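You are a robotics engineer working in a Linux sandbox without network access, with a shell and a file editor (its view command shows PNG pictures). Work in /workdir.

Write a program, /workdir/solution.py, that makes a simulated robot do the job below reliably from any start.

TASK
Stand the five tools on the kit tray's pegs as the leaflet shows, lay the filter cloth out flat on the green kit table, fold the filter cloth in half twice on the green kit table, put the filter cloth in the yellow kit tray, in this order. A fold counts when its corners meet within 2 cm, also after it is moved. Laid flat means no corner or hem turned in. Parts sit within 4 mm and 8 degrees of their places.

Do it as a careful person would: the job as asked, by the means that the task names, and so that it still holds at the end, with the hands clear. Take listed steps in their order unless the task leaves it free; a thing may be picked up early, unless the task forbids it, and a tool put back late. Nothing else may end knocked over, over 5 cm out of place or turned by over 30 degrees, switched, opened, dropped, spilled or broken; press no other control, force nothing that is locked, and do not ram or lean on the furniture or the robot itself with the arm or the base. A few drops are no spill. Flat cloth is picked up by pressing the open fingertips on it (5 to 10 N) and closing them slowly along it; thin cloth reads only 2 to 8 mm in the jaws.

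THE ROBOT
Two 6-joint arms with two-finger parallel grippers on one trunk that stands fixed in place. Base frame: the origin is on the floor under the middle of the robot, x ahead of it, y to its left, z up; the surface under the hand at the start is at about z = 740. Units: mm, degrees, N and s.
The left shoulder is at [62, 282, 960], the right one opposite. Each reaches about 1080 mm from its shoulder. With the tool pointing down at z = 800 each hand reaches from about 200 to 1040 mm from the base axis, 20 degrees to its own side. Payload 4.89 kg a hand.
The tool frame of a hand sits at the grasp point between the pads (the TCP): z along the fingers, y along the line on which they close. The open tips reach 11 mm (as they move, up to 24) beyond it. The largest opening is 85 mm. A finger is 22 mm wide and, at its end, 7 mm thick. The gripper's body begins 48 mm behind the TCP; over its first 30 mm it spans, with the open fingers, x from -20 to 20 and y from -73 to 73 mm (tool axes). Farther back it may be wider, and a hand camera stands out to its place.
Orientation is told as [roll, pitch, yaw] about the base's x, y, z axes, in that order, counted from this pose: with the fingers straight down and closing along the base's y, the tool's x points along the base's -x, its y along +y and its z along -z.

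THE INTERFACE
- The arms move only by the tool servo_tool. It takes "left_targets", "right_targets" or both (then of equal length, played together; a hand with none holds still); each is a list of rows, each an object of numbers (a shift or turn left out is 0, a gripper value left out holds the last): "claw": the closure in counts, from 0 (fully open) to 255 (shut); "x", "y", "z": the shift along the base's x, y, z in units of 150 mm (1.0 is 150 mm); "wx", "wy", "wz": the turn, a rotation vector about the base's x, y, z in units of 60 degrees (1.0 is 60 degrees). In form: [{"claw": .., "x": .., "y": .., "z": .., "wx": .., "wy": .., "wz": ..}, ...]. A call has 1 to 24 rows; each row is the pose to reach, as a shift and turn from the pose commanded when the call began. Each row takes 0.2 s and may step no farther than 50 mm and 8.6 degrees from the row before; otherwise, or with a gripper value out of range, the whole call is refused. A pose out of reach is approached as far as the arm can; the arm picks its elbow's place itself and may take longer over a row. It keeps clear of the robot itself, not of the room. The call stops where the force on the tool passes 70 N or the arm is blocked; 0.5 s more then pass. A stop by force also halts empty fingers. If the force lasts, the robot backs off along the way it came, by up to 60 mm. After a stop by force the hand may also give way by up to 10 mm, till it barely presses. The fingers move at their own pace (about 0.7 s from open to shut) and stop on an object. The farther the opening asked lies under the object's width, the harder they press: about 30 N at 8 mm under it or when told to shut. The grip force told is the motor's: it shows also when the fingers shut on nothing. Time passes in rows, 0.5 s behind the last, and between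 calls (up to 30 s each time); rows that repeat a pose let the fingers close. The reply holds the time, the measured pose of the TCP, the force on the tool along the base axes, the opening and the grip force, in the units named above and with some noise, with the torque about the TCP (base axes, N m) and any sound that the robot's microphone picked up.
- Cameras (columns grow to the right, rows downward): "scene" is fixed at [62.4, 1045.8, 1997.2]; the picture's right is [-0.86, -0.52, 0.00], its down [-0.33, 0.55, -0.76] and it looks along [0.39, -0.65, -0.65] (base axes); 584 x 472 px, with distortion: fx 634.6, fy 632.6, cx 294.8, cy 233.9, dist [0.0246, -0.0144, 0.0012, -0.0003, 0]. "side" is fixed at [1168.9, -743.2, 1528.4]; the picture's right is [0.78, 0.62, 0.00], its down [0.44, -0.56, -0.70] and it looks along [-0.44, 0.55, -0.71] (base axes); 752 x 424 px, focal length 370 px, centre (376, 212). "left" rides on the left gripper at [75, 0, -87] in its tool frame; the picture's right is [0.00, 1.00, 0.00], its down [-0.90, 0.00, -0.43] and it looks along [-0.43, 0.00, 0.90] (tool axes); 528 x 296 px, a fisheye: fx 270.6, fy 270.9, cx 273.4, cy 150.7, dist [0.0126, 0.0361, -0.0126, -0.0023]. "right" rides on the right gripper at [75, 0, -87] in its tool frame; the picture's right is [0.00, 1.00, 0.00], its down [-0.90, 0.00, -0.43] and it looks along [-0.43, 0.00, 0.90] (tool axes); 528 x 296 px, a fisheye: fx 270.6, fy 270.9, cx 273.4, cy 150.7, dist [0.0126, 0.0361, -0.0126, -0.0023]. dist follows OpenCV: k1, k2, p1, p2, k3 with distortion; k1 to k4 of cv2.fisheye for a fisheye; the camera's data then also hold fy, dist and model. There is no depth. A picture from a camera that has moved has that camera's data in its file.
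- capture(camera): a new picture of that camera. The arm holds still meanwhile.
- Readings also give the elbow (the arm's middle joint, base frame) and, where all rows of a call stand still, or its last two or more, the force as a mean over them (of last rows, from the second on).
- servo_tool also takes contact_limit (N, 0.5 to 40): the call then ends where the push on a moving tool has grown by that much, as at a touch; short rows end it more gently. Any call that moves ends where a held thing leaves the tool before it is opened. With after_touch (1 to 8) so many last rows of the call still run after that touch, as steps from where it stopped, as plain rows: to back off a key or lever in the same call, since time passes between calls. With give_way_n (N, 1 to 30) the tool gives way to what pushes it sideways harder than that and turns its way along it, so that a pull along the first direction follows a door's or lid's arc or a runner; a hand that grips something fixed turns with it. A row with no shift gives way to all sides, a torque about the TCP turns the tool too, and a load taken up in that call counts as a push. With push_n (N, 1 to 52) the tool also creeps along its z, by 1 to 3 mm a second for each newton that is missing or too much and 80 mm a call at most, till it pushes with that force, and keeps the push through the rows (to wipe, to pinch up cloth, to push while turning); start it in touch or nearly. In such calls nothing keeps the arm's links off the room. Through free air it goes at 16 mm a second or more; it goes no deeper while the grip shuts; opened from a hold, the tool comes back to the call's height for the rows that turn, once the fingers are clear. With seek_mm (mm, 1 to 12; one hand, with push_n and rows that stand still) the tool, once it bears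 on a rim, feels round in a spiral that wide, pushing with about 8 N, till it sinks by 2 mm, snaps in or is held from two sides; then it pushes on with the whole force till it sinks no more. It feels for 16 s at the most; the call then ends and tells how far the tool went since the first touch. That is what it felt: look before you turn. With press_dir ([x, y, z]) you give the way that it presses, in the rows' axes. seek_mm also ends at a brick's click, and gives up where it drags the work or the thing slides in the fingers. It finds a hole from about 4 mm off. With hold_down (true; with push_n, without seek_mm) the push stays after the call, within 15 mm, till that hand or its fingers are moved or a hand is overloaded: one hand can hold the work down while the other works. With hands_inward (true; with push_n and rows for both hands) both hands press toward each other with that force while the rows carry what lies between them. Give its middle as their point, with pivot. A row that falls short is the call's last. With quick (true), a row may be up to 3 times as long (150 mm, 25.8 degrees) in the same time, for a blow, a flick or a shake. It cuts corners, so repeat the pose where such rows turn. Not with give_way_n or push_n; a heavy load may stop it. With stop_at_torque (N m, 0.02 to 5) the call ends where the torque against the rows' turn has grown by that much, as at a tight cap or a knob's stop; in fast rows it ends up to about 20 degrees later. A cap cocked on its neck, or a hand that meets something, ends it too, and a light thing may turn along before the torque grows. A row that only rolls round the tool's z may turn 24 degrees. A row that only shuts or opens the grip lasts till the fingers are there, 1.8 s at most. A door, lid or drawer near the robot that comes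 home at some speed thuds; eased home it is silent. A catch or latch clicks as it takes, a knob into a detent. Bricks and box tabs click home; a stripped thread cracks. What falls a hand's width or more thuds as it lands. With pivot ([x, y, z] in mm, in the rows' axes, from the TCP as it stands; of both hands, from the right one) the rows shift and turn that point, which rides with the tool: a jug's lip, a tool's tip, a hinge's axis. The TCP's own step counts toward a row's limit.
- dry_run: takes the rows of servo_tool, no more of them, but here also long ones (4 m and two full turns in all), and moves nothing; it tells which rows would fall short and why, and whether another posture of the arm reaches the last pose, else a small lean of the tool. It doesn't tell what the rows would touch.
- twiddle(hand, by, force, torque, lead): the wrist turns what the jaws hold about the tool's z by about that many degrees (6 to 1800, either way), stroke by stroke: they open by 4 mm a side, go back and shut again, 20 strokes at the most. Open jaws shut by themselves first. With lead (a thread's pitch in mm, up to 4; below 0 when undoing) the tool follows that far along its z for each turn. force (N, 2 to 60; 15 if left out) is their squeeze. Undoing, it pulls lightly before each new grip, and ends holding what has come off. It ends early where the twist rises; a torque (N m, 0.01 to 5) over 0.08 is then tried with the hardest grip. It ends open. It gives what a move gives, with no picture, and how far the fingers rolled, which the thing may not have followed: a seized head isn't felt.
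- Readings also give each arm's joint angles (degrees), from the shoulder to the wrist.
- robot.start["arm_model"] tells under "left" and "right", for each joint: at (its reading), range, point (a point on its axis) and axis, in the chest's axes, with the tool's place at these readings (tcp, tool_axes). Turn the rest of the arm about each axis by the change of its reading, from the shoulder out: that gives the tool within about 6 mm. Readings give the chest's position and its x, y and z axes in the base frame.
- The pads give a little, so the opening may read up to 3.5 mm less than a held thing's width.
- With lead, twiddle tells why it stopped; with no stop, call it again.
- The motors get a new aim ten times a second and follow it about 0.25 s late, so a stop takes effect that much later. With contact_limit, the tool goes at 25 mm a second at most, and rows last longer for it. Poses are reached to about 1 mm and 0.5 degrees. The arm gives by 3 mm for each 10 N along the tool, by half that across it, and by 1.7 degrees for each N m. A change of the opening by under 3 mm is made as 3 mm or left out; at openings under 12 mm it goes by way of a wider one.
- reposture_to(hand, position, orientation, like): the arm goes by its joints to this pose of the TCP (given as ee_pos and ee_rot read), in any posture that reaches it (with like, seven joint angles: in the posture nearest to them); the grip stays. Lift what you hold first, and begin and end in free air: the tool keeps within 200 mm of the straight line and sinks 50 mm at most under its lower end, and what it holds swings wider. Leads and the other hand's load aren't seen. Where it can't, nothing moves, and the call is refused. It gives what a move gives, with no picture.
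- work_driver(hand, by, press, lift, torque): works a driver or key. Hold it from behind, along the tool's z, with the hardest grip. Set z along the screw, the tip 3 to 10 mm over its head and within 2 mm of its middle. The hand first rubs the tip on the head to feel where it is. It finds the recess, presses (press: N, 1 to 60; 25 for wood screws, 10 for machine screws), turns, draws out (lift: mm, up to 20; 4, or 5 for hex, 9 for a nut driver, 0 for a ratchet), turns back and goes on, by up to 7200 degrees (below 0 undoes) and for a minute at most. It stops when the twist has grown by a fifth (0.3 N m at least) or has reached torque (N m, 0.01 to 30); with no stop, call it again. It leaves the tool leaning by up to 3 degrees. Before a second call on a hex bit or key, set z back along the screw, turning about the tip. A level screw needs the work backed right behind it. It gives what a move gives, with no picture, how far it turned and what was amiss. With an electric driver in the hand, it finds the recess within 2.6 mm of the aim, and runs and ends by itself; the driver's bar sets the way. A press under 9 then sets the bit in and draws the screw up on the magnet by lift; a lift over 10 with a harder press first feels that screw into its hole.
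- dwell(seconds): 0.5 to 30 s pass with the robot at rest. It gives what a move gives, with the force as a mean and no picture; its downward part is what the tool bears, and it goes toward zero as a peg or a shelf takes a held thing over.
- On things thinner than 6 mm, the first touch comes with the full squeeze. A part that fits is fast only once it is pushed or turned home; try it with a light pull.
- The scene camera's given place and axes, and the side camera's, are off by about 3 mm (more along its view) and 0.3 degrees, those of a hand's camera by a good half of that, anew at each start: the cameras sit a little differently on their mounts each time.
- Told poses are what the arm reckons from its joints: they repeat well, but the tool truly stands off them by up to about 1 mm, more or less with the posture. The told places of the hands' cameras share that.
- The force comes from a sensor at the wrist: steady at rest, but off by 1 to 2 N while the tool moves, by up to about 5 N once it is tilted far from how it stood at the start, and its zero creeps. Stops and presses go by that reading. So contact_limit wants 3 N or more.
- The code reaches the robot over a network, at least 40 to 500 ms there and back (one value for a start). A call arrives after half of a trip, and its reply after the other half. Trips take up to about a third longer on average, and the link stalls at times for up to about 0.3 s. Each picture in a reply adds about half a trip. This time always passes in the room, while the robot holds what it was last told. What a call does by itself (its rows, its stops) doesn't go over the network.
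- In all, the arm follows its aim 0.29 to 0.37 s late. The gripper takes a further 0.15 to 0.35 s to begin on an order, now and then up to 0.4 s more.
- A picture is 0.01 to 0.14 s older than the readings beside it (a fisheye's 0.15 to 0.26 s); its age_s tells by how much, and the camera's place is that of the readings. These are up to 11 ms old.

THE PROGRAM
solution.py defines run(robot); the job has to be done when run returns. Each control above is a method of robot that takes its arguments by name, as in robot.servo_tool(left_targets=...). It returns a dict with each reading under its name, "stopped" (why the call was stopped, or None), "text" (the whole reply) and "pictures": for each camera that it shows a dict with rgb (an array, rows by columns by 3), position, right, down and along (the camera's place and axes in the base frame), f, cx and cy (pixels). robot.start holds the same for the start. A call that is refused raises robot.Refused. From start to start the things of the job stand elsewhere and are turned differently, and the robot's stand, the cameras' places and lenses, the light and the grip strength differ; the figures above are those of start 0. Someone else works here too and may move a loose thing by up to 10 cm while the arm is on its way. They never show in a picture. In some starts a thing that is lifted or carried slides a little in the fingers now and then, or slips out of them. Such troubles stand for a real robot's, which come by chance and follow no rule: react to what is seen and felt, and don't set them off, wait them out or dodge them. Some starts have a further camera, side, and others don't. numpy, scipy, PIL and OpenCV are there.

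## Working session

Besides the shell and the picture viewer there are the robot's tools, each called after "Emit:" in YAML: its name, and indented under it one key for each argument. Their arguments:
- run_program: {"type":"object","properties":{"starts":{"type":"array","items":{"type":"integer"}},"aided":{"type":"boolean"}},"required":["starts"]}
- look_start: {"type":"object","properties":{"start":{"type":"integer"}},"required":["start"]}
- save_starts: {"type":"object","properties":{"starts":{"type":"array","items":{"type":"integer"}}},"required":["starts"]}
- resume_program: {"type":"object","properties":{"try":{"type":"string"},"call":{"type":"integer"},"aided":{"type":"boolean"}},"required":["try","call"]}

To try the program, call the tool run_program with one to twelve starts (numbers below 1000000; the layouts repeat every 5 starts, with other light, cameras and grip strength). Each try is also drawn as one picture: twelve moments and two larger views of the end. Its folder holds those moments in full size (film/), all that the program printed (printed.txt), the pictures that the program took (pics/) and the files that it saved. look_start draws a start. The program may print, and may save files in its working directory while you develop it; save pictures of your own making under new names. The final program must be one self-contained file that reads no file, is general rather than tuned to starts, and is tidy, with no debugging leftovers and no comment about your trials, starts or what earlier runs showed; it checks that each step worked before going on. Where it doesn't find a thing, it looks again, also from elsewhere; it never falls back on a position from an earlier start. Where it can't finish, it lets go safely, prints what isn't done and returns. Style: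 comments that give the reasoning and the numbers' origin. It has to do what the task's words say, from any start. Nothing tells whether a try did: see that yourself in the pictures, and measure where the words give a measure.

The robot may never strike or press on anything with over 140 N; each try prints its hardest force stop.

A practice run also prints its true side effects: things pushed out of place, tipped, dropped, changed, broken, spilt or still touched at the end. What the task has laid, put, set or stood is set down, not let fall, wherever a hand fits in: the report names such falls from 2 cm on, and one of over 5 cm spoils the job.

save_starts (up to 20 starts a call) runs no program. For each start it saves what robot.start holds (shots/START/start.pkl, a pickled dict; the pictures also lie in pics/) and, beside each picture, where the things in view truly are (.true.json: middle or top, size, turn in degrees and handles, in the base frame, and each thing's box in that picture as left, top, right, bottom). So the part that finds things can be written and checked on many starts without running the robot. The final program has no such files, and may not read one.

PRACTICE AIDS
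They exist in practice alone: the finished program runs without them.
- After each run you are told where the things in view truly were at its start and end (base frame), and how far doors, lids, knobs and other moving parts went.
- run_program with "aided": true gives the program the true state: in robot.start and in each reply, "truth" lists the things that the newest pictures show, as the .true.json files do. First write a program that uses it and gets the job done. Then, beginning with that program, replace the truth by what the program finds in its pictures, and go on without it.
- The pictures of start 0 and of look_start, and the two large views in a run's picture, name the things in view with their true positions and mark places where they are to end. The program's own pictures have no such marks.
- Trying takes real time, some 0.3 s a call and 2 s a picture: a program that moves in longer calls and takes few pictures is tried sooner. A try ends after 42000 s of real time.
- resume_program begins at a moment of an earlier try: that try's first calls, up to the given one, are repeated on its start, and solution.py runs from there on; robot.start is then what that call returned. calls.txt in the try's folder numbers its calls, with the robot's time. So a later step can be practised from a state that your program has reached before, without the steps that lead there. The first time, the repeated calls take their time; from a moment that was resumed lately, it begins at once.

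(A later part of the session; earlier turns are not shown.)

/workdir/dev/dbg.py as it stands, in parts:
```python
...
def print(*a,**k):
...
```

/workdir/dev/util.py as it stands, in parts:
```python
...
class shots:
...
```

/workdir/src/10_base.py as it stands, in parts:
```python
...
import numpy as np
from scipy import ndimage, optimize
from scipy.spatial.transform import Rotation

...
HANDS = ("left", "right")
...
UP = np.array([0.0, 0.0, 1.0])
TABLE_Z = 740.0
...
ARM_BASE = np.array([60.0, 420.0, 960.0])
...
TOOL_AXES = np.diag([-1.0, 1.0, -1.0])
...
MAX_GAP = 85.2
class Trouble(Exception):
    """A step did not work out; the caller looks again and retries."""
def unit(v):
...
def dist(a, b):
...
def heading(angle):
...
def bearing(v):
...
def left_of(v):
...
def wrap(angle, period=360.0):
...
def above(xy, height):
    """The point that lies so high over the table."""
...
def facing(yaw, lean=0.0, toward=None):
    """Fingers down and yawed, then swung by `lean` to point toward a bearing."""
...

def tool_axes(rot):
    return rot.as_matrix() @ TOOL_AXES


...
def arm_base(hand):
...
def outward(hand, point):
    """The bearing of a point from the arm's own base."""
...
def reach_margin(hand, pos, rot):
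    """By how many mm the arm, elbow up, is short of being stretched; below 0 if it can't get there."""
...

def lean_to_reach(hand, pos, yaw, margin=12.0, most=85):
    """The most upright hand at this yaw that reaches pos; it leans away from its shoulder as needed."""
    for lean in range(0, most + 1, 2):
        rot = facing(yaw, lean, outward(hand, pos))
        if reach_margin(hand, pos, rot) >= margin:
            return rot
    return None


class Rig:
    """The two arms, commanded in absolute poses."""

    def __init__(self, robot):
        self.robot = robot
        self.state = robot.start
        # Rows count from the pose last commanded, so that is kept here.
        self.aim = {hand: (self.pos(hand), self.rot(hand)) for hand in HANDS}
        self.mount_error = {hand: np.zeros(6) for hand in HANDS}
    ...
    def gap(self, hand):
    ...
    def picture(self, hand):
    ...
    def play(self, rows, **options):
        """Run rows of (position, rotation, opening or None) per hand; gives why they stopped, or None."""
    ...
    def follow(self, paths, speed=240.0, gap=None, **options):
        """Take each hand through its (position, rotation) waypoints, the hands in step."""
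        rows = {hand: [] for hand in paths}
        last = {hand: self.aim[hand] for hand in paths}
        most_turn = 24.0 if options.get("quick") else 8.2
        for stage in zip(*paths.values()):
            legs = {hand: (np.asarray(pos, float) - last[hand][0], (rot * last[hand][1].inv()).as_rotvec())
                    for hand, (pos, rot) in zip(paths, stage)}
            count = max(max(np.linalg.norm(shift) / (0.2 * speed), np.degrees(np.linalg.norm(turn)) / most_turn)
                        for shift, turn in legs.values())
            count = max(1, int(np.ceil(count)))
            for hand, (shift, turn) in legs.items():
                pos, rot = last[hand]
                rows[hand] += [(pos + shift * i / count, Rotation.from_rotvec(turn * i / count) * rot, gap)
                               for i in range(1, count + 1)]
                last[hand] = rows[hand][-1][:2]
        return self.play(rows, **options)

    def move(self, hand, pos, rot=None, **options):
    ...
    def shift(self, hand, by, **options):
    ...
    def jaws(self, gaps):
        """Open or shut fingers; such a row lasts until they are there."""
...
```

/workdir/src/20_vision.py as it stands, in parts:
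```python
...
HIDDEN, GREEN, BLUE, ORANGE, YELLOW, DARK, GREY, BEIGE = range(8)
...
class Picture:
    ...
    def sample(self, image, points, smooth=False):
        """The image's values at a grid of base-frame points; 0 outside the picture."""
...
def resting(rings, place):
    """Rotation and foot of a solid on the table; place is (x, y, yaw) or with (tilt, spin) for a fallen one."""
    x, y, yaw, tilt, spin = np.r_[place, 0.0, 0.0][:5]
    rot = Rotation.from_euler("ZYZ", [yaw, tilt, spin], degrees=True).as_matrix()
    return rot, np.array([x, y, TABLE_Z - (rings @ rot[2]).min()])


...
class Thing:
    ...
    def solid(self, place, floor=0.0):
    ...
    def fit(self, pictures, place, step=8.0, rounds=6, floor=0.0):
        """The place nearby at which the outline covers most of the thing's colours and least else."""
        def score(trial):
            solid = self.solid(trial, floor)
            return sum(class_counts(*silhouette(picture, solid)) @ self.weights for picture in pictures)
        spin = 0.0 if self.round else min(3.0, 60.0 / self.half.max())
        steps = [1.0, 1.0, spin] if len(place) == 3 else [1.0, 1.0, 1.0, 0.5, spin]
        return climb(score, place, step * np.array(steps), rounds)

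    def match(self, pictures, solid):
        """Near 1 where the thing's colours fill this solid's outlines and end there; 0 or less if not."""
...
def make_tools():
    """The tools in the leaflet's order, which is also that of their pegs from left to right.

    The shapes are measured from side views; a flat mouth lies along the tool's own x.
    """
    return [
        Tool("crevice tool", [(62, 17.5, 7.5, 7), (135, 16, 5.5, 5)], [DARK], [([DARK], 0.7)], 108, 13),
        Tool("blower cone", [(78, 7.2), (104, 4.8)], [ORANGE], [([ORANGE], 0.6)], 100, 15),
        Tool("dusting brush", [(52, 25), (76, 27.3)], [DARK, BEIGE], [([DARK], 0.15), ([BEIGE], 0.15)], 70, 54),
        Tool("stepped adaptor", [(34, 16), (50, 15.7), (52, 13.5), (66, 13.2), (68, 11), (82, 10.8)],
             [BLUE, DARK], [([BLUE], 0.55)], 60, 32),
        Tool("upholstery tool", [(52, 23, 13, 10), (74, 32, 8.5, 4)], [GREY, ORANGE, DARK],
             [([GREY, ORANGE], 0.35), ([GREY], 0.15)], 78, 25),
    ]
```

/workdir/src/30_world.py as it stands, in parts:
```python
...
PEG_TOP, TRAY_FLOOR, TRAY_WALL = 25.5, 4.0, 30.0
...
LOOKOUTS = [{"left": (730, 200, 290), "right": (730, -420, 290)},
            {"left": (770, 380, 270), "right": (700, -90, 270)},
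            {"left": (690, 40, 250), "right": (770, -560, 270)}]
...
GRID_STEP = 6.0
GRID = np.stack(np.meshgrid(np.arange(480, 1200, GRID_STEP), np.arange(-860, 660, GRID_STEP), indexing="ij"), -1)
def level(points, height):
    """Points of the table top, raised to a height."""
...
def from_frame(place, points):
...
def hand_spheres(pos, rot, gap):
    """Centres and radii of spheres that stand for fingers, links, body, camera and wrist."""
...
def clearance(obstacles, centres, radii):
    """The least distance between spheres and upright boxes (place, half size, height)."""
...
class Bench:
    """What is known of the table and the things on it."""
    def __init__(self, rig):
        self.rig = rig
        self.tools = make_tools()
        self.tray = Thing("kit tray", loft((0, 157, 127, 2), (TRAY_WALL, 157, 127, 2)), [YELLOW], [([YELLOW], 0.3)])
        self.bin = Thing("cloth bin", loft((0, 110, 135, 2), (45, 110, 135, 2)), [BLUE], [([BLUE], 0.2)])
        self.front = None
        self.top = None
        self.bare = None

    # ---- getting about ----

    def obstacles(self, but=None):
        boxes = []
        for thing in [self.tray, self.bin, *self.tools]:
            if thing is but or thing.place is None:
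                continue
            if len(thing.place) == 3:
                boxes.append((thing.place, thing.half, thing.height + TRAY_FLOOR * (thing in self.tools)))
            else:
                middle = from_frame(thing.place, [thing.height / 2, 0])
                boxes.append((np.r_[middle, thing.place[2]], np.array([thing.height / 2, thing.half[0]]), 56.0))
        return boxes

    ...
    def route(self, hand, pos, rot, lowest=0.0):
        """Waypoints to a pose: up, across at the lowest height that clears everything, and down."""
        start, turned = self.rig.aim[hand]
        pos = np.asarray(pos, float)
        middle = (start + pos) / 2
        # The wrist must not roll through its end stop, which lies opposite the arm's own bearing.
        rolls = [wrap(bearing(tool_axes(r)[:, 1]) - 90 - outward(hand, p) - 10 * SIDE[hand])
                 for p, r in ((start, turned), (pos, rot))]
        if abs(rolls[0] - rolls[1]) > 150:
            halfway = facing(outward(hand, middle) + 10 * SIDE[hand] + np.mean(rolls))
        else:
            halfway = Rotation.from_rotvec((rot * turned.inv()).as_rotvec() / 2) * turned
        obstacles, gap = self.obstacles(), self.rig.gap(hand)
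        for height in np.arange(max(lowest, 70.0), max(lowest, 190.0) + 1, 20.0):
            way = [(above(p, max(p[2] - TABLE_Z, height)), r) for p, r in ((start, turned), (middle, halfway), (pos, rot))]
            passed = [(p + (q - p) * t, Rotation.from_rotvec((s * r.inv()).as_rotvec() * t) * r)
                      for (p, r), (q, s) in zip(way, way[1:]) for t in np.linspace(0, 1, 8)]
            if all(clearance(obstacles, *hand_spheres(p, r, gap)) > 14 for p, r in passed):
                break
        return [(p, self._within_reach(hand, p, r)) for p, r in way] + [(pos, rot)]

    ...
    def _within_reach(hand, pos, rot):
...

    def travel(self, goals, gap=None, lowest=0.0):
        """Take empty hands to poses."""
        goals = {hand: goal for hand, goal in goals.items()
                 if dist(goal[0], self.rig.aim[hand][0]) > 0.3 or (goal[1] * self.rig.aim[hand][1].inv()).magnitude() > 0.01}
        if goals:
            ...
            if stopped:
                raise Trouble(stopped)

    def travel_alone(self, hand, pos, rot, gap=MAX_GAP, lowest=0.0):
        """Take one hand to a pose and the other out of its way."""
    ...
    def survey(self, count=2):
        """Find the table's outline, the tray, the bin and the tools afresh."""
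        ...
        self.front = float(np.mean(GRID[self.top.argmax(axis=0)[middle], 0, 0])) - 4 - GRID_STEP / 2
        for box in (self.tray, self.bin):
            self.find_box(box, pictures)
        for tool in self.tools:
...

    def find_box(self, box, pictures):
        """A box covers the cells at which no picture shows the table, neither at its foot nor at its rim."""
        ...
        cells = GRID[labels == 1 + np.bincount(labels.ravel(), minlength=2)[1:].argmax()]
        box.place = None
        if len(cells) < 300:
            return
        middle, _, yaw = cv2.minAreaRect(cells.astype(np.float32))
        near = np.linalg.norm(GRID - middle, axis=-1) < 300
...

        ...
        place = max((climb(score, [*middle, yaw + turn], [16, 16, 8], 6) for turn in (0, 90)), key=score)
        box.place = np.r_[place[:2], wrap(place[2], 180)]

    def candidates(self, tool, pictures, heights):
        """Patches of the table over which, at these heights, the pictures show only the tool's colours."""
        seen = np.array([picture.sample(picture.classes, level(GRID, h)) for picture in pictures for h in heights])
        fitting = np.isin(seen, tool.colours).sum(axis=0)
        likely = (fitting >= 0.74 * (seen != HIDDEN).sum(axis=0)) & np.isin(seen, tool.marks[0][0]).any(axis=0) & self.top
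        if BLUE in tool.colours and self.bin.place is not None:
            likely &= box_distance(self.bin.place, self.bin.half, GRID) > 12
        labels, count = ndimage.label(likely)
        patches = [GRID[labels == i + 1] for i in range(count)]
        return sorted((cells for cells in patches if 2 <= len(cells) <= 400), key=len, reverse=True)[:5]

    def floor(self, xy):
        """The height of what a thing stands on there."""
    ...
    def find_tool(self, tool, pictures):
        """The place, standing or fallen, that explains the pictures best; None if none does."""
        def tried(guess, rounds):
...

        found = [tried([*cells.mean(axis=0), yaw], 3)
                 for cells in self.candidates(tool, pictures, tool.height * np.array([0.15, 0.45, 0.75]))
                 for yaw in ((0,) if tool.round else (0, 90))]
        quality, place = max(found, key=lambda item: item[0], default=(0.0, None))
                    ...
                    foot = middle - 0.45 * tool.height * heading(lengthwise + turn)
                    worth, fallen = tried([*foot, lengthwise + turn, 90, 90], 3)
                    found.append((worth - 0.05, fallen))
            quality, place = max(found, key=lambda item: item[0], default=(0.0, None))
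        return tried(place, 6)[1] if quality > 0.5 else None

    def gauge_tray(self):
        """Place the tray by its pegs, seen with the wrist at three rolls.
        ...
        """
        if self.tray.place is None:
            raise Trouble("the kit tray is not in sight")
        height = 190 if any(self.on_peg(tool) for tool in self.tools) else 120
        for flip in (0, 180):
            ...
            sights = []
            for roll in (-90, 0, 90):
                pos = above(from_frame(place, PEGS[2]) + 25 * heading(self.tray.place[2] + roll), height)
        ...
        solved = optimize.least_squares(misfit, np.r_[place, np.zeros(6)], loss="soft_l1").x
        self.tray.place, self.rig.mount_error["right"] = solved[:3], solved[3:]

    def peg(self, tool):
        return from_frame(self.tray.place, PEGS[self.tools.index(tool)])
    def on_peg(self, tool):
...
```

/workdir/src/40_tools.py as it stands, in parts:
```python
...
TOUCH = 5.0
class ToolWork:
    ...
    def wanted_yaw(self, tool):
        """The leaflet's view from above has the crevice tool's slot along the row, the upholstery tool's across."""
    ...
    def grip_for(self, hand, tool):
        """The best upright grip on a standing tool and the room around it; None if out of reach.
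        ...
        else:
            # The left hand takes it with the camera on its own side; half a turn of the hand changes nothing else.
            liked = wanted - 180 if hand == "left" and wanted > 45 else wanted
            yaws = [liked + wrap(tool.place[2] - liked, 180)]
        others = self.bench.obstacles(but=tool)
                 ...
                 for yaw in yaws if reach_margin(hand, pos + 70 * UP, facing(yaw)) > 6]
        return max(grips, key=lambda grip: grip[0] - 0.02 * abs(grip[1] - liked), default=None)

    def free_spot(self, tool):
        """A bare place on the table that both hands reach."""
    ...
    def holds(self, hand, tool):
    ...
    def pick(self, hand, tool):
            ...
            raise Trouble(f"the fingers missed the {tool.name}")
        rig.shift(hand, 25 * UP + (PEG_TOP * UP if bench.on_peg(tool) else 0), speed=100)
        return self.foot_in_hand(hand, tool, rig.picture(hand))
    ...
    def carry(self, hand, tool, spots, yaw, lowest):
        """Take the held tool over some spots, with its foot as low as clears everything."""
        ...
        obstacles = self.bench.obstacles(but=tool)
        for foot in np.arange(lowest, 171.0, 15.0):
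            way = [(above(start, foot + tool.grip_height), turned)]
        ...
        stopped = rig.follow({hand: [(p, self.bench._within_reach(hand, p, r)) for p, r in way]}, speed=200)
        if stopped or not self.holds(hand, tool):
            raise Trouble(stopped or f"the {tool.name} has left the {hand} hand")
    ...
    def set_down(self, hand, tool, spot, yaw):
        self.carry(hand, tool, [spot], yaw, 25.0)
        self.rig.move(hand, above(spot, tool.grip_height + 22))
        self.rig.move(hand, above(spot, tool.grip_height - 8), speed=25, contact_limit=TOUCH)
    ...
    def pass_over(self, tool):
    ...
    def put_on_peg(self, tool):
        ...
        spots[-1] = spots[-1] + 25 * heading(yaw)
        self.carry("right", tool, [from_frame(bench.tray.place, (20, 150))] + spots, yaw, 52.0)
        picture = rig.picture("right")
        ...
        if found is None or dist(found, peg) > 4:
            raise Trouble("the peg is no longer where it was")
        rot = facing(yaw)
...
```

View /workdir/tmp/a.png

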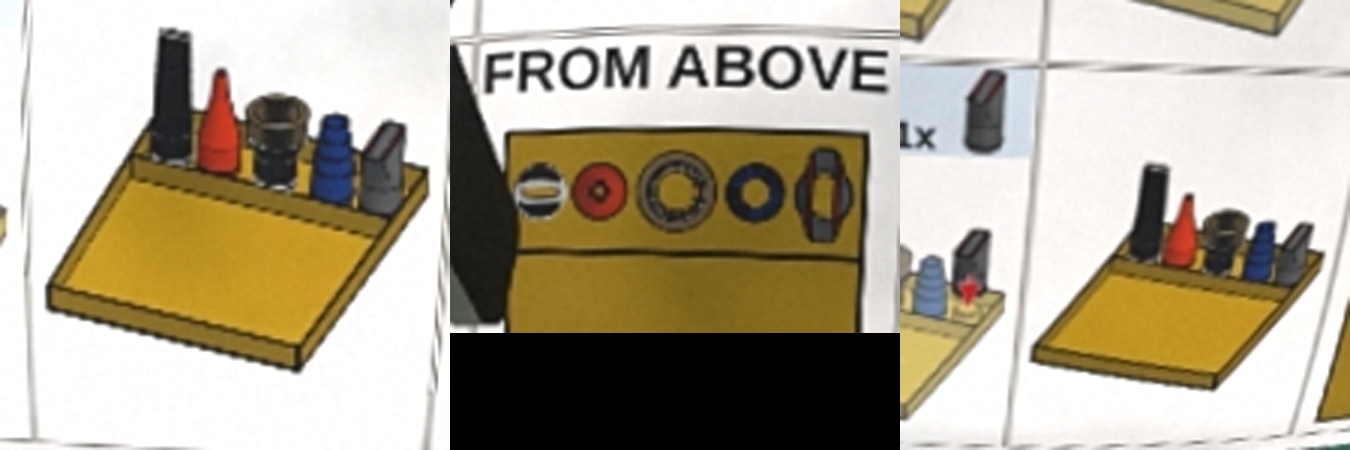

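```bash
cd /workdir; python3 - <<'E'
s=open('src/10_base.py').read()
s=s.replace('''def tool_axes(rot):''','''def between(first, second, share):
    """The pose (position, rotation) part of the way from one pose to another."""
    turn = (second[1] * first[1].inv()).as_rotvec()
    return first[0] + (second[0] - first[0]) * share, Rotation.from_rotvec(turn * share) * first[1]


def poses_along(way):
    """The poses through some waypoints, at most 25 mm and 12 degrees apart."""
    for first, second in zip(way, way[1:]):
        steps = max(dist(first[0], second[0]) / 25, np.degrees((second[1] * first[1].inv()).magnitude()) / 12)
        for share in np.linspace(0, 1, 2 + int(steps)):
            yield between(first, second, share)


def tool_axes(rot):''')
a=s.index('def lean_to_reach'); b=s.index('class Rig')
s=s[:a]+'''def within_reach(hand, pos, rot, margin=6.0):
    """The rotation, leaned away from the arm's base by as little as it takes to reach pos."""
    axis = np.r_[-left_of(heading(outward(hand, pos))), 0.0]
    leaning = (Rotation.from_rotvec(axis * lean, degrees=True) * rot for lean in range(0, 70, 2))
    return next((r for r in leaning if reach_margin(hand, pos, r) > margin), rot)


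'''+s[b:]
a=s.index('        for stage in zip(*paths.values()):'); b=s.index('        return self.play(rows, **options)')
s=s[:a]+'''        for stage in zip(*paths.values()):
            goals = {hand: (np.asarray(pos, float), rot) for hand, (pos, rot) in zip(paths, stage)}
            count = int(np.ceil(max(max(dist(pos, last[hand][0]) / (0.2 * speed),
                                        np.degrees((rot * last[hand][1].inv()).magnitude()) / most_turn)
                                    for hand, (pos, rot) in goals.items()) - 1e-6))
            for hand, goal in goals.items():
                rows[hand] += [(*between(last[hand], goal, i / count), gap) for i in range(1, count + 1)]
            last = goals
        rows = {hand: poses or [(*last[hand], gap)] for hand, poses in rows.items()}
'''+s[b:]
open('src/10_base.py','w').write(s)

s=open('src/20_vision.py').read()
s=s.replace('[(62, 17.5, 7.5, 7), (135, 16, 5.5, 5)], [DARK], [([DARK], 0.7)], 108, 13)','[(57, 16.8, 5, 5), (135, 14.8, 4.6, 4.5)], [DARK], [([DARK], 0.7)], 108, 14)')
s=s.replace('''    """Rotation and foot of a solid on the table; place is (x, y, yaw) or with (tilt, spin) for a fallen one."""
    x, y, yaw, tilt, spin = np.r_[place, 0.0, 0.0][:5]''','''    """Rotation and foot of a solid on the table.

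    A place is (x, y, yaw); that of a fallen tool goes on with its tilt, its spin and how high it is propped up.
    """
    x, y, yaw, tilt, spin, propped = np.r_[place, 0.0, 0.0, 0.0][:6]''').replace('TABLE_Z - (rings @ rot[2]).min()])','TABLE_Z + abs(propped) - (rings @ rot[2]).min()])')
s=s.replace('[1.0, 1.0, 1.0, 0.5, spin]','[1.0, 1.0, 1.0, 0.5, spin, 0.5 * (len(pictures) > 1)]')
open('src/20_vision.py','w').write(s)

s=open('src/30_world.py').read()
a=s.index('            passed = [('); b=s.index('    def travel(self')
s=s[:a]+'''            if all(clearance(obstacles, *hand_spheres(p, r, gap)) > 14 for p, r in poses_along(way)):
                break
        return [(p, within_reach(hand, p, r, 3.0)) for p, r in way] + [(pos, rot)]

    def low_way(self, start, goal, but):
        """Spots that lead over the table from start to goal, round the things where there is room."""
        cells = GRID[::2, ::2]
        inland = ndimage.distance_transform_edt(self.top)[::2, ::2] * GRID_STEP
        toll = 1 + np.clip(55 - np.minimum(self.room(cells, but), inland), 0, 30) ** 2 / 30 + 100.0 * (inland == 0)
        index = np.arange(toll.size).reshape(toll.shape)
        pairs = [(index[:-1], index[1:]), (index[:, :-1], index[:, 1:]),
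                 (index[:-1, :-1], index[1:, 1:]), (index[:-1, 1:], index[1:, :-1])]
        first, second = (np.concatenate([pair[i].ravel() for pair in pairs]) for i in (0, 1))
        cells, toll = cells.reshape(-1, 2), toll.ravel()
        cost = np.linalg.norm(cells[first] - cells[second], axis=1) * (toll[first] + toll[second])
        here, there = (np.linalg.norm(cells - p[:2], axis=1).argmin() for p in (start, goal))
        graph = sparse.coo_matrix((cost, (first, second)), shape=(len(cells), len(cells)))
        _, onward = csgraph.dijkstra(graph, directed=False, indices=there, return_predecessors=True)
        way = [here]
        while way[-1] != there:
            way.append(onward[way[-1]])
        return list(cv2.approxPolyDP(cells[way].astype(np.float32), 7, False)[1:-1, 0]) + [goal]

'''+s[b:]
s=s.replace('self._within_reach(','within_reach(')
s=s.replace('halfway = Rotation.from_rotvec((rot * turned.inv()).as_rotvec() / 2) * turned','halfway = between((start, turned), (pos, rot), 0.5)[1]')
s=s.replace('''        self.bare = None
''','''        self.bare = None
        self.heap = None
        self.gauged = False
''')
s=s.replace('''        boxes = []
''','''        boxes = [] if self.heap is None else [self.heap]
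''')
a=s.index('        for box in (self.tray, self.bin):\n            self.find_box'); b=s.index('    def find_box')
s=s[:a]+'''        self.bin.place = self.find_box(self.bin, pictures)
        tray = self.find_box(self.tray, pictures)
        if tray is None:
            raise Trouble("the kit tray is not in sight")
        if not self.gauged or dist(tray[:2], self.tray.place[:2]) > 12 or abs(wrap(tray[2] - self.tray.place[2], 180)) > 4:
            self.tray.place, self.gauged = tray, False
        for tool in self.tools:
            tool.place = self.find_tool(tool, pictures)
        self.heap = self.find_heap(pictures)
        return pictures

    def find_heap(self, pictures):
        """A box round the heaped cloth: beige that hides the table, nearer to the bin than the leaflet is."""
        seen = np.array([picture.sample(picture.classes, level(GRID, 30.0)) for picture in pictures])
        covered = (seen == BEIGE).any(axis=0) & ~np.isin(seen, [GREEN, BLUE]).any(axis=0) & self.top
        labels, count = ndimage.label(ndimage.binary_opening(covered, iterations=2))
        patches = [cells for cells in (GRID[labels == i + 1] for i in range(count)) if len(cells) > 120]
        if not patches or self.bin.place is None:
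            return None
        cells = min(patches, key=lambda cells: dist(cells.mean(axis=0), self.bin.place[:2]))
        middle, size, yaw = cv2.minAreaRect(cells.astype(np.float32))
        return np.r_[middle, yaw], np.array(size) / 2, 90.0

'''+s[b:]
s=s.replace('''        box.place = None
        if len(cells) < 300:
            return
''','''        if len(cells) < 300:
            return None
''').replace('        box.place = np.r_[place[:2], wrap(place[2], 180)]','        return np.r_[place[:2], wrap(place[2], 180)]')
a=s.index('        seen = np.array([picture.sample(picture.classes, level(GRID, h)) for picture in pictures for h in heights])'); b=s.index('        if BLUE in tool.colours')
s=s[:a]+'''        seen = np.array([picture.sample(picture.classes, level(GRID, h)) for picture in pictures for h in heights])
        # One cell's leeway, as the cameras are off by a few mm and the crevice tool is thin.
        fitting = ndimage.binary_dilation(np.isin(seen, tool.colours), np.ones((1, 3, 3))).sum(axis=0)
        likely = (fitting >= 0.8 * (seen != HIDDEN).sum(axis=0)) & np.isin(seen, tool.marks[0][0]).any(axis=0)
        likely &= self.top & (np.linalg.norm(np.abs(GRID) - ARM_BASE[:2], axis=-1) < 1150)
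'''+s[b:]
s=s.replace('''        return sorted((cells for cells in patches if 2 <= len(cells) <= 400), key=len, reverse=True)[:5]''','''        return sorted((cells for cells in patches if 3 <= len(cells) <= 500), key=len, reverse=True)[:6]''')
s=s.replace('''        found = [tried([*cells.mean''','''        if tool.place is not None:
            quality, place = tried(tool.place, 5)
            if quality > 0.8:
                return place
        found = [] if tool.place is None else [(quality, place)]
        found += [tried([*cells.mean''').replace('''                 for cells in self.candidates(tool, pictures, tool.height''','''                  for cells in self.candidates(tool, pictures, tool.height''').replace('''                 for yaw in ((0,)''','''                  for yaw in ((0,)''')
s=s.replace('lengthwise + turn, 90, 90]','lengthwise + turn, 90, 90, 0]').replace('if quality > 0.5 else None','if quality > 0.6 else None')
s=s.replace('''        if self.tray.place is None:
            raise Trouble("the kit tray is not in sight")
        height = 190 if any(self.on_peg(tool) for tool in self.tools) else 120''','''        height = 190 if any(tool.place is not None and self.floor(tool.place) for tool in self.tools) else 120''')
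s=s.replace('''            for roll in (-90, 0, 90):''','''            for roll in (-80, 0, 90):''')
s=s.replace('''solved[:3], solved[3:]
''','''solved[:3], solved[3:]
        self.gauged = True
''')
open('src/30_world.py','w').write(s)
s=open('src/10_base.py').read()
s=s.replace('from scipy import ndimage, optimize\n','from scipy import ndimage, optimize, sparse\nfrom scipy.sparse import csgraph\n')
open('src/10_base.py','w').write(s)

s=open('src/40_tools.py').read()
s=s.replace('''            yaws = [liked + wrap(tool.place[2] - liked, 180)]''','''            yaws = liked + wrap(tool.place[2] - liked, 180) + np.array([-180, 0, 180])''').replace('''            # The left hand takes it with the camera on its own side; half a turn of the hand changes nothing else.
''','')
s=s.replace('''key=lambda grip: grip[0] - 0.02 * abs(grip[1] - liked), default=None)''','''key=lambda grip: grip[0] - 0.04 * abs(grip[1] - liked), default=None)''')
a=s.index('        for foot in np.arange(lowest'); b=s.index('        if stopped or not self.holds')
s=s[:a]+'''        spots = [start[:2]] + self.bench.low_way(start, spots[0], tool) + spots[1:]
        # The hand turns on the longest leg, which is where there is most room.
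        longest = np.argmax(np.linalg.norm(np.diff(spots, axis=0), axis=1))

        def room(pos, rot):
            load = pos - np.outer(tool.grip_height - np.array([12.0, 60.0]), UP)
            return min(clearance(obstacles, load, np.array([20.0, tool.half[0]])),
                       clearance(obstacles, *hand_spheres(pos, rot, rig.gap(hand))))
        for foot in np.arange(lowest, 171.0, 15.0):
            way = [(above(spot, foot + tool.grip_height), turned if i <= longest else facing(yaw))
                   for i, spot in enumerate(spots)]
            if all(room(*pose) > 8 for pose in poses_along(way)):
                break
        stopped = rig.follow({hand: [(pos, within_reach(hand, pos, rot)) for pos, rot in way]}, speed=160)
'''+s[b:]
s=s.replace('self.carry(hand, tool, [spot], yaw, 25.0)\n        self.rig.move(hand, above(spot, tool.grip_height + 22))','self.carry(hand, tool, [spot], yaw, 22.0)\n        if self.rig.pos(hand)[2] > TABLE_Z + tool.grip_height + 30:\n            self.rig.move(hand, above(spot, tool.grip_height + 22))')
s=s.replace('[from_frame(bench.tray.place, (20, 150))] + spots, yaw, 52.0','spots, yaw, 48.0').replace('25 * UP + (PEG_TOP','22 * UP + (PEG_TOP')
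s+='''    # ---- a tool that has fallen over ----

    def plan_raising(self, tool):
        """A grip on a fallen tool's socket and the way to where it is set down: (hand, waypoints, upright).

        The hand leans toward the tool's mouth, so that a quarter turn stands the tool up and leaves the
        hand leaning the other way.  Where no arm can do that, the tool is first laid down at a better place.
        """
        rot, foot = resting(tool.rings, tool.place)
        axis = rot[:, 2]
        socket = foot + 21 * axis + self.bench.floor(tool.place) * UP
        across = unit(np.cross(UP, axis))
        obstacles = self.bench.obstacles(but=tool)
        table = [((self.bench.front + 400, 0, 0), np.array([400.0, 1000.0]), 0.0)]
        spot = self.free_spot(tool)
        raised = Rotation.from_rotvec(-across * np.arccos(axis[2]))
        plans = []
        for hand, lean, side, roll in itertools.product(HANDS, (45, 35, 25, 0, -25, -45), (1, -1), (0, 15, -15)):
            along = Rotation.from_rotvec(across * (90 + lean), degrees=True).apply(axis)
            axes = np.array([np.cross(side * across, along), side * across, along]).T
            grip = Rotation.from_rotvec(axis * roll, degrees=True) * Rotation.from_matrix(axes @ TOOL_AXES)
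            # The socket's middle lies 9 mm up the pads, which keeps the tips off the table.
            pos = socket - (14 + 0.3 * abs(roll)) * tool_axes(grip)[:, 2]
            lifted = pos + 60 * UP
            room = clearance(obstacles, *hand_spheres(pos, grip, 54))
            if min(reach_margin(hand, p, grip) for p in (pos, lifted)) < 4 or room < -4:
                continue
            for upright, yaw in itertools.product((True, False), range(-180, 180, 20)):
                turn = Rotation.from_euler("z", yaw, degrees=True) * (raised if upright else Rotation.identity())
                if (lean < 25 or roll) if upright else abs(wrap(bearing(turn.apply(axis)) - 180)) > 100:
                    continue
                end = above(spot, 21 if upright else 19) + turn.apply(pos - socket)
                cost = (300 * (not upright) + abs(lean - 45 * upright) + 3 * abs(roll) + 0.2 * abs(yaw) - 10 * min(room, 6)
                        + 0.1 * np.degrees(grip.magnitude()))
                plans.append((cost, hand, [(pos, grip), (lifted, grip), (np.r_[end[:2], lifted[2]], turn * grip),
                                           (end, turn * grip)], upright))
        for _, hand, way, upright in sorted(plans, key=lambda plan: plan[0]):
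            if all(reach_margin(hand, *pose) > 4 and clearance(obstacles + table, *hand_spheres(*pose, 50)) > 0
                   for pose in poses_along(way[1:])):
                return hand, way, upright
        raise Trouble(f"the fallen {tool.name} is out of reach")

    def raise_fallen(self, tool):
        rig, bench = self.rig, self.bench
        middle = from_frame(tool.place, [0.4 * tool.height, 0])
        hand = min(HANDS, key=lambda h: dist(middle, arm_base(h)[:2]))
        views = []
        for aside in (-70, 70):
            pos = above(middle + [0, aside], 170)
            bench.travel_alone(hand, pos, within_reach(hand, pos, facing(0)))
            views.append(rig.picture(hand))
        tool.place = None
        tool.place = bench.find_tool(tool, views)
        if tool.place is None or len(tool.place) == 3:
            return
        hand, (grip, lifted, over, end), upright = self.plan_raising(tool)
        bench.travel_alone(hand, *lifted, gap=54)
        rig.move(hand, grip[0] + 32 * UP)
        if rig.move(hand, *grip, contact_limit=TOUCH) and dist(rig.pos(hand), grip[0]) > 6:
            raise Trouble(f"the fingers touched something on the way down to the fallen {tool.name}")
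        rig.jaws({hand: 0.0})
        if not 28 < rig.gap(hand) < 48:
            raise Trouble(f"the fingers missed the fallen {tool.name}")
        stopped = rig.follow({hand: [lifted, over, (end[0] + 18 * UP, end[1])]}, speed=160)
        rig.shift(hand, -(rig.pos(hand)[2] - end[0][2] + 12) * UP, speed=25, contact_limit=TOUCH)
        rig.jaws({hand: 60.0})
        back = rig.aim[hand][0] - 70 * tool_axes(rig.aim[hand][1])[:, 2]
        rig.follow({hand: [(back, rig.aim[hand][1]), (above(back, 180), within_reach(hand, above(back, 180), rig.aim[hand][1]))]})
        if stopped:
            raise Trouble(stopped)
        bench.survey(1)

    # ---- the whole step ----

    def misplaced(self):
        """Look at the row from two sides; gives the tools that are not seen on their pegs as wanted."""
        bench, views = self.bench, []
        for aside in (-60, 60):
            pos = above(from_frame(bench.tray.place, (75, aside)), 200)
            bench.travel_alone("right", pos, within_reach("right", pos, facing(bench.tray.place[2])))
            views.append(self.rig.picture("right"))
        wrong = []
        for tool in bench.tools:
            wanted = np.r_[bench.peg(tool), self.wanted_yaw(tool)]
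            place = tool.fit(views, wanted, step=4.0, floor=TRAY_FLOOR)
            print(tool.name, place - wanted, tool.match(views, tool.solid(place, TRAY_FLOOR)))  # DBG
            if (tool.match(views, tool.solid(place, TRAY_FLOOR)) < 0.35 or dist(place[:2], wanted[:2]) > 6
                    or abs(place[2] - wanted[2]) > 8):
                wrong.append(tool)
        return wrong

    def recover(self, tool):
        """Set down what a hand still holds, free the hands and look at everything anew."""
        rig = self.rig
        for hand in HANDS:
            if self.holds(hand, tool) and rig.state[hand + "_grasp_force"] > 5 and tool_axes(rig.rot(hand))[2, 2] < -0.97:
                self.set_down(hand, tool, self.free_spot(tool), rig.state[hand + "_ee_rot"][2])
            elif rig.pos(hand)[2] < TABLE_Z + 160:
                rig.jaws({hand: min(rig.gap(hand) + 12, MAX_GAP)})
                rig.move(hand, above(rig.pos(hand), 180))
        self.bench.survey()

    def advance(self, tool):
        """Take the next step with a tool that is not on its peg yet."""
        if tool.place is None:
            self.bench.survey(len(LOOKOUTS))
        elif not self.bench.gauged:
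            self.bench.gauge_tray()
        elif len(tool.place) > 3:
            self.raise_fallen(tool)
        else:
            right, left = self.grip_for("right", tool), self.grip_for("left", tool)
            if right is not None and (left is None or right[0] > min(left[0] - 1, 6)):
                self.put_on_peg(tool)
                return True
            self.pass_over(tool)
        return False

    def stand_all(self):
        """Stand the tools on their pegs in the leaflet's order; gives those with which that failed."""
        todo = self.bench.tools
        for _ in range(3):
            for tool in todo:
                troubled = False
                for _ in range(14):
                    try:
                        if troubled:
                            self.recover(tool)
                        troubled = False
                        if self.advance(tool):
                            break
                    except Trouble as trouble:
                        print(f"{tool.name}: {trouble}")
                        troubled = True
            todo = self.misplaced()
            if not todo:
                break
            self.bench.survey()
        return todo

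'''
s=s.replace('''            raise Trouble("the peg is no longer where it was")''','''            bench.gauged = False
            raise Trouble("the peg is no longer where it was")''')
open('src/40_tools.py','w').write(s)
E
cat > tmp/t.py <<'E'
import sys,time; sys.path.insert(0,'dev')
from util import *
for st in (1,2,4):
    S=shots(8,st); P=[S[i] for i in range(4)]
    b=Bench(None); b.look_over=lambda c:P
    t=time.time(); b.survey(); print(time.time()-t,b.tray.place,b.bin.place,b.heap); print([t.place for t in b.tools],[round(t.match(P,t.solid(t.place)),2) for t in b.tools])
    t=time.time(); print(np.array(b.low_way(b.tools[0].place,np.array([720,-120.]),b.tools[0])).tolist(),time.time()-t)
w=ToolWork(b); T=b.tools[0]
for xy in((874,-137),(700,-200),(760,-420),(950,-100),(700,450),(1020,-200)):
  o=[]
  for yaw in range(0,360,45):
    T.place=np.r_[xy,yaw,90,90,0]; t=time.time()
    try: h,way,u=w.plan_raising(T); o.append((h[0],int(u),round(time.time()-t,1)))
    except Trouble as e: o.append(None)
  print(xy,o)
E
python3 tmp/t.py
```

```text
0.7137138843536377 [ 806. -426.    0.] [952.5 228.3   2.3] (array([929.9, 276.3,   8.7]), array([ 62.7, 121.8]), 90.0)
[array([786. , 369.4,  69.8]), array([738.8, 152.1,   0. ]), array([761.2, 249.3,   0. ]), array([670.4, 134.8,   0. ]), array([758.9,  63. ,  -3.8])] [np.float64(0.86), np.float64(0.94), np.float64(0.9), np.float64(0.98), np.float64(0.84)]
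[[792.0, 412.0], [840.0, 460.0], [1008.0, 460.0], [1044.0, 424.0], [1068.0, 424.0], [1104.0, 388.0], [1104.0, 64.0], [1056.0, 16.0], [912.0, 16.0], [780.0, -116.0], [720.0, -120.0]] 0.012108802795410156
0.678654670715332 [ 802. -430.    0.] [992.9 161.3  26.9] (array([924.7, 243.5,  56.3]), array([86.5, 67.4]), 90.0)
[array([1072.4, -638.2,   -0.8]), array([651.5, 297.5,   0. ]), array([758. , 240.9,   0. ]), array([679.9, 184.2,   0. ]), array([720. , 102.6,  24.8])] [np.float64(0.93), np.float64(0.93), np.float64(0.91), np.float64(0.98), np.float64(0.84)]
[[1020.0, -596.0], [1020.0, -284.0], [984.0, -248.0], [912.0, -248.0], [780.0, -116.0], [720.0, -120.0]] 0.010421276092529297
0.7465875148773193 [ 802. -426.    0.] [1021.   135.9    0. ] (array([939.9, 277.3,   9.9]), array([ 68.9, 121.8]), 90.0)
[array([818.5, 353.9,  66.8]), array([734.6, 162. ,   0. ]), array([802.9, 239.2,   0. ]), array([644.4, 213.5,   0. ]), array([746.9,  79.8, -23.4])] [np.float64(0.87), np.float64(0.96), np.float64(0.95), np.float64(0.99), np.float64(0.8)]
[[792.0, 352.0], [720.0, 292.0], [720.0, 232.0], [684.0, 196.0], [684.0, 172.0], [660.0, 136.0], [660.0, 40.0], [720.0, -20.0], [720.0, -120.0]] 0.010668039321899414
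(874, -137) [('r', 0, 0.1), ('r', 0, 0.1), ('l', 1, 0.1), ('r', 1, 0.1), ('r', 1, 0.1), ('r', 1, 0.1), ('r', 1, 0.1), ('r', 0, 0.1)]
(700, -200) [('r', 1, 0.1), ('r', 1, 0.1), ('r', 1, 0.1), ('r', 1, 0.1), ('r', 1, 0.1), ('l', 1, 0.1), ('r', 1, 0.1), ('r', 1, 0.1)]
(760, -420) [None, None, None, None, None, None, None, None]
(950, -100) [('r', 0, 0.1), ('r', 0, 0.1), ('r', 0, 0.1), ('r', 1, 0.1), ('r', 1, 0.1), ('r', 1, 0.1), ('r', 1, 0.1), ('r', 0, 0.1)]
(700, 450) [None, None, None, None, ('l', 0, 1.2), None, None, None]
(1020, -200) [('r', 0, 0.1), ('r', 0, 0.1), ('r', 0, 0.1), ('r', 1, 0.1), ('r', 1, 0.1), ('r', 1, 0.1), ('r', 0, 0.1), ('r', 0, 0.1)]
```

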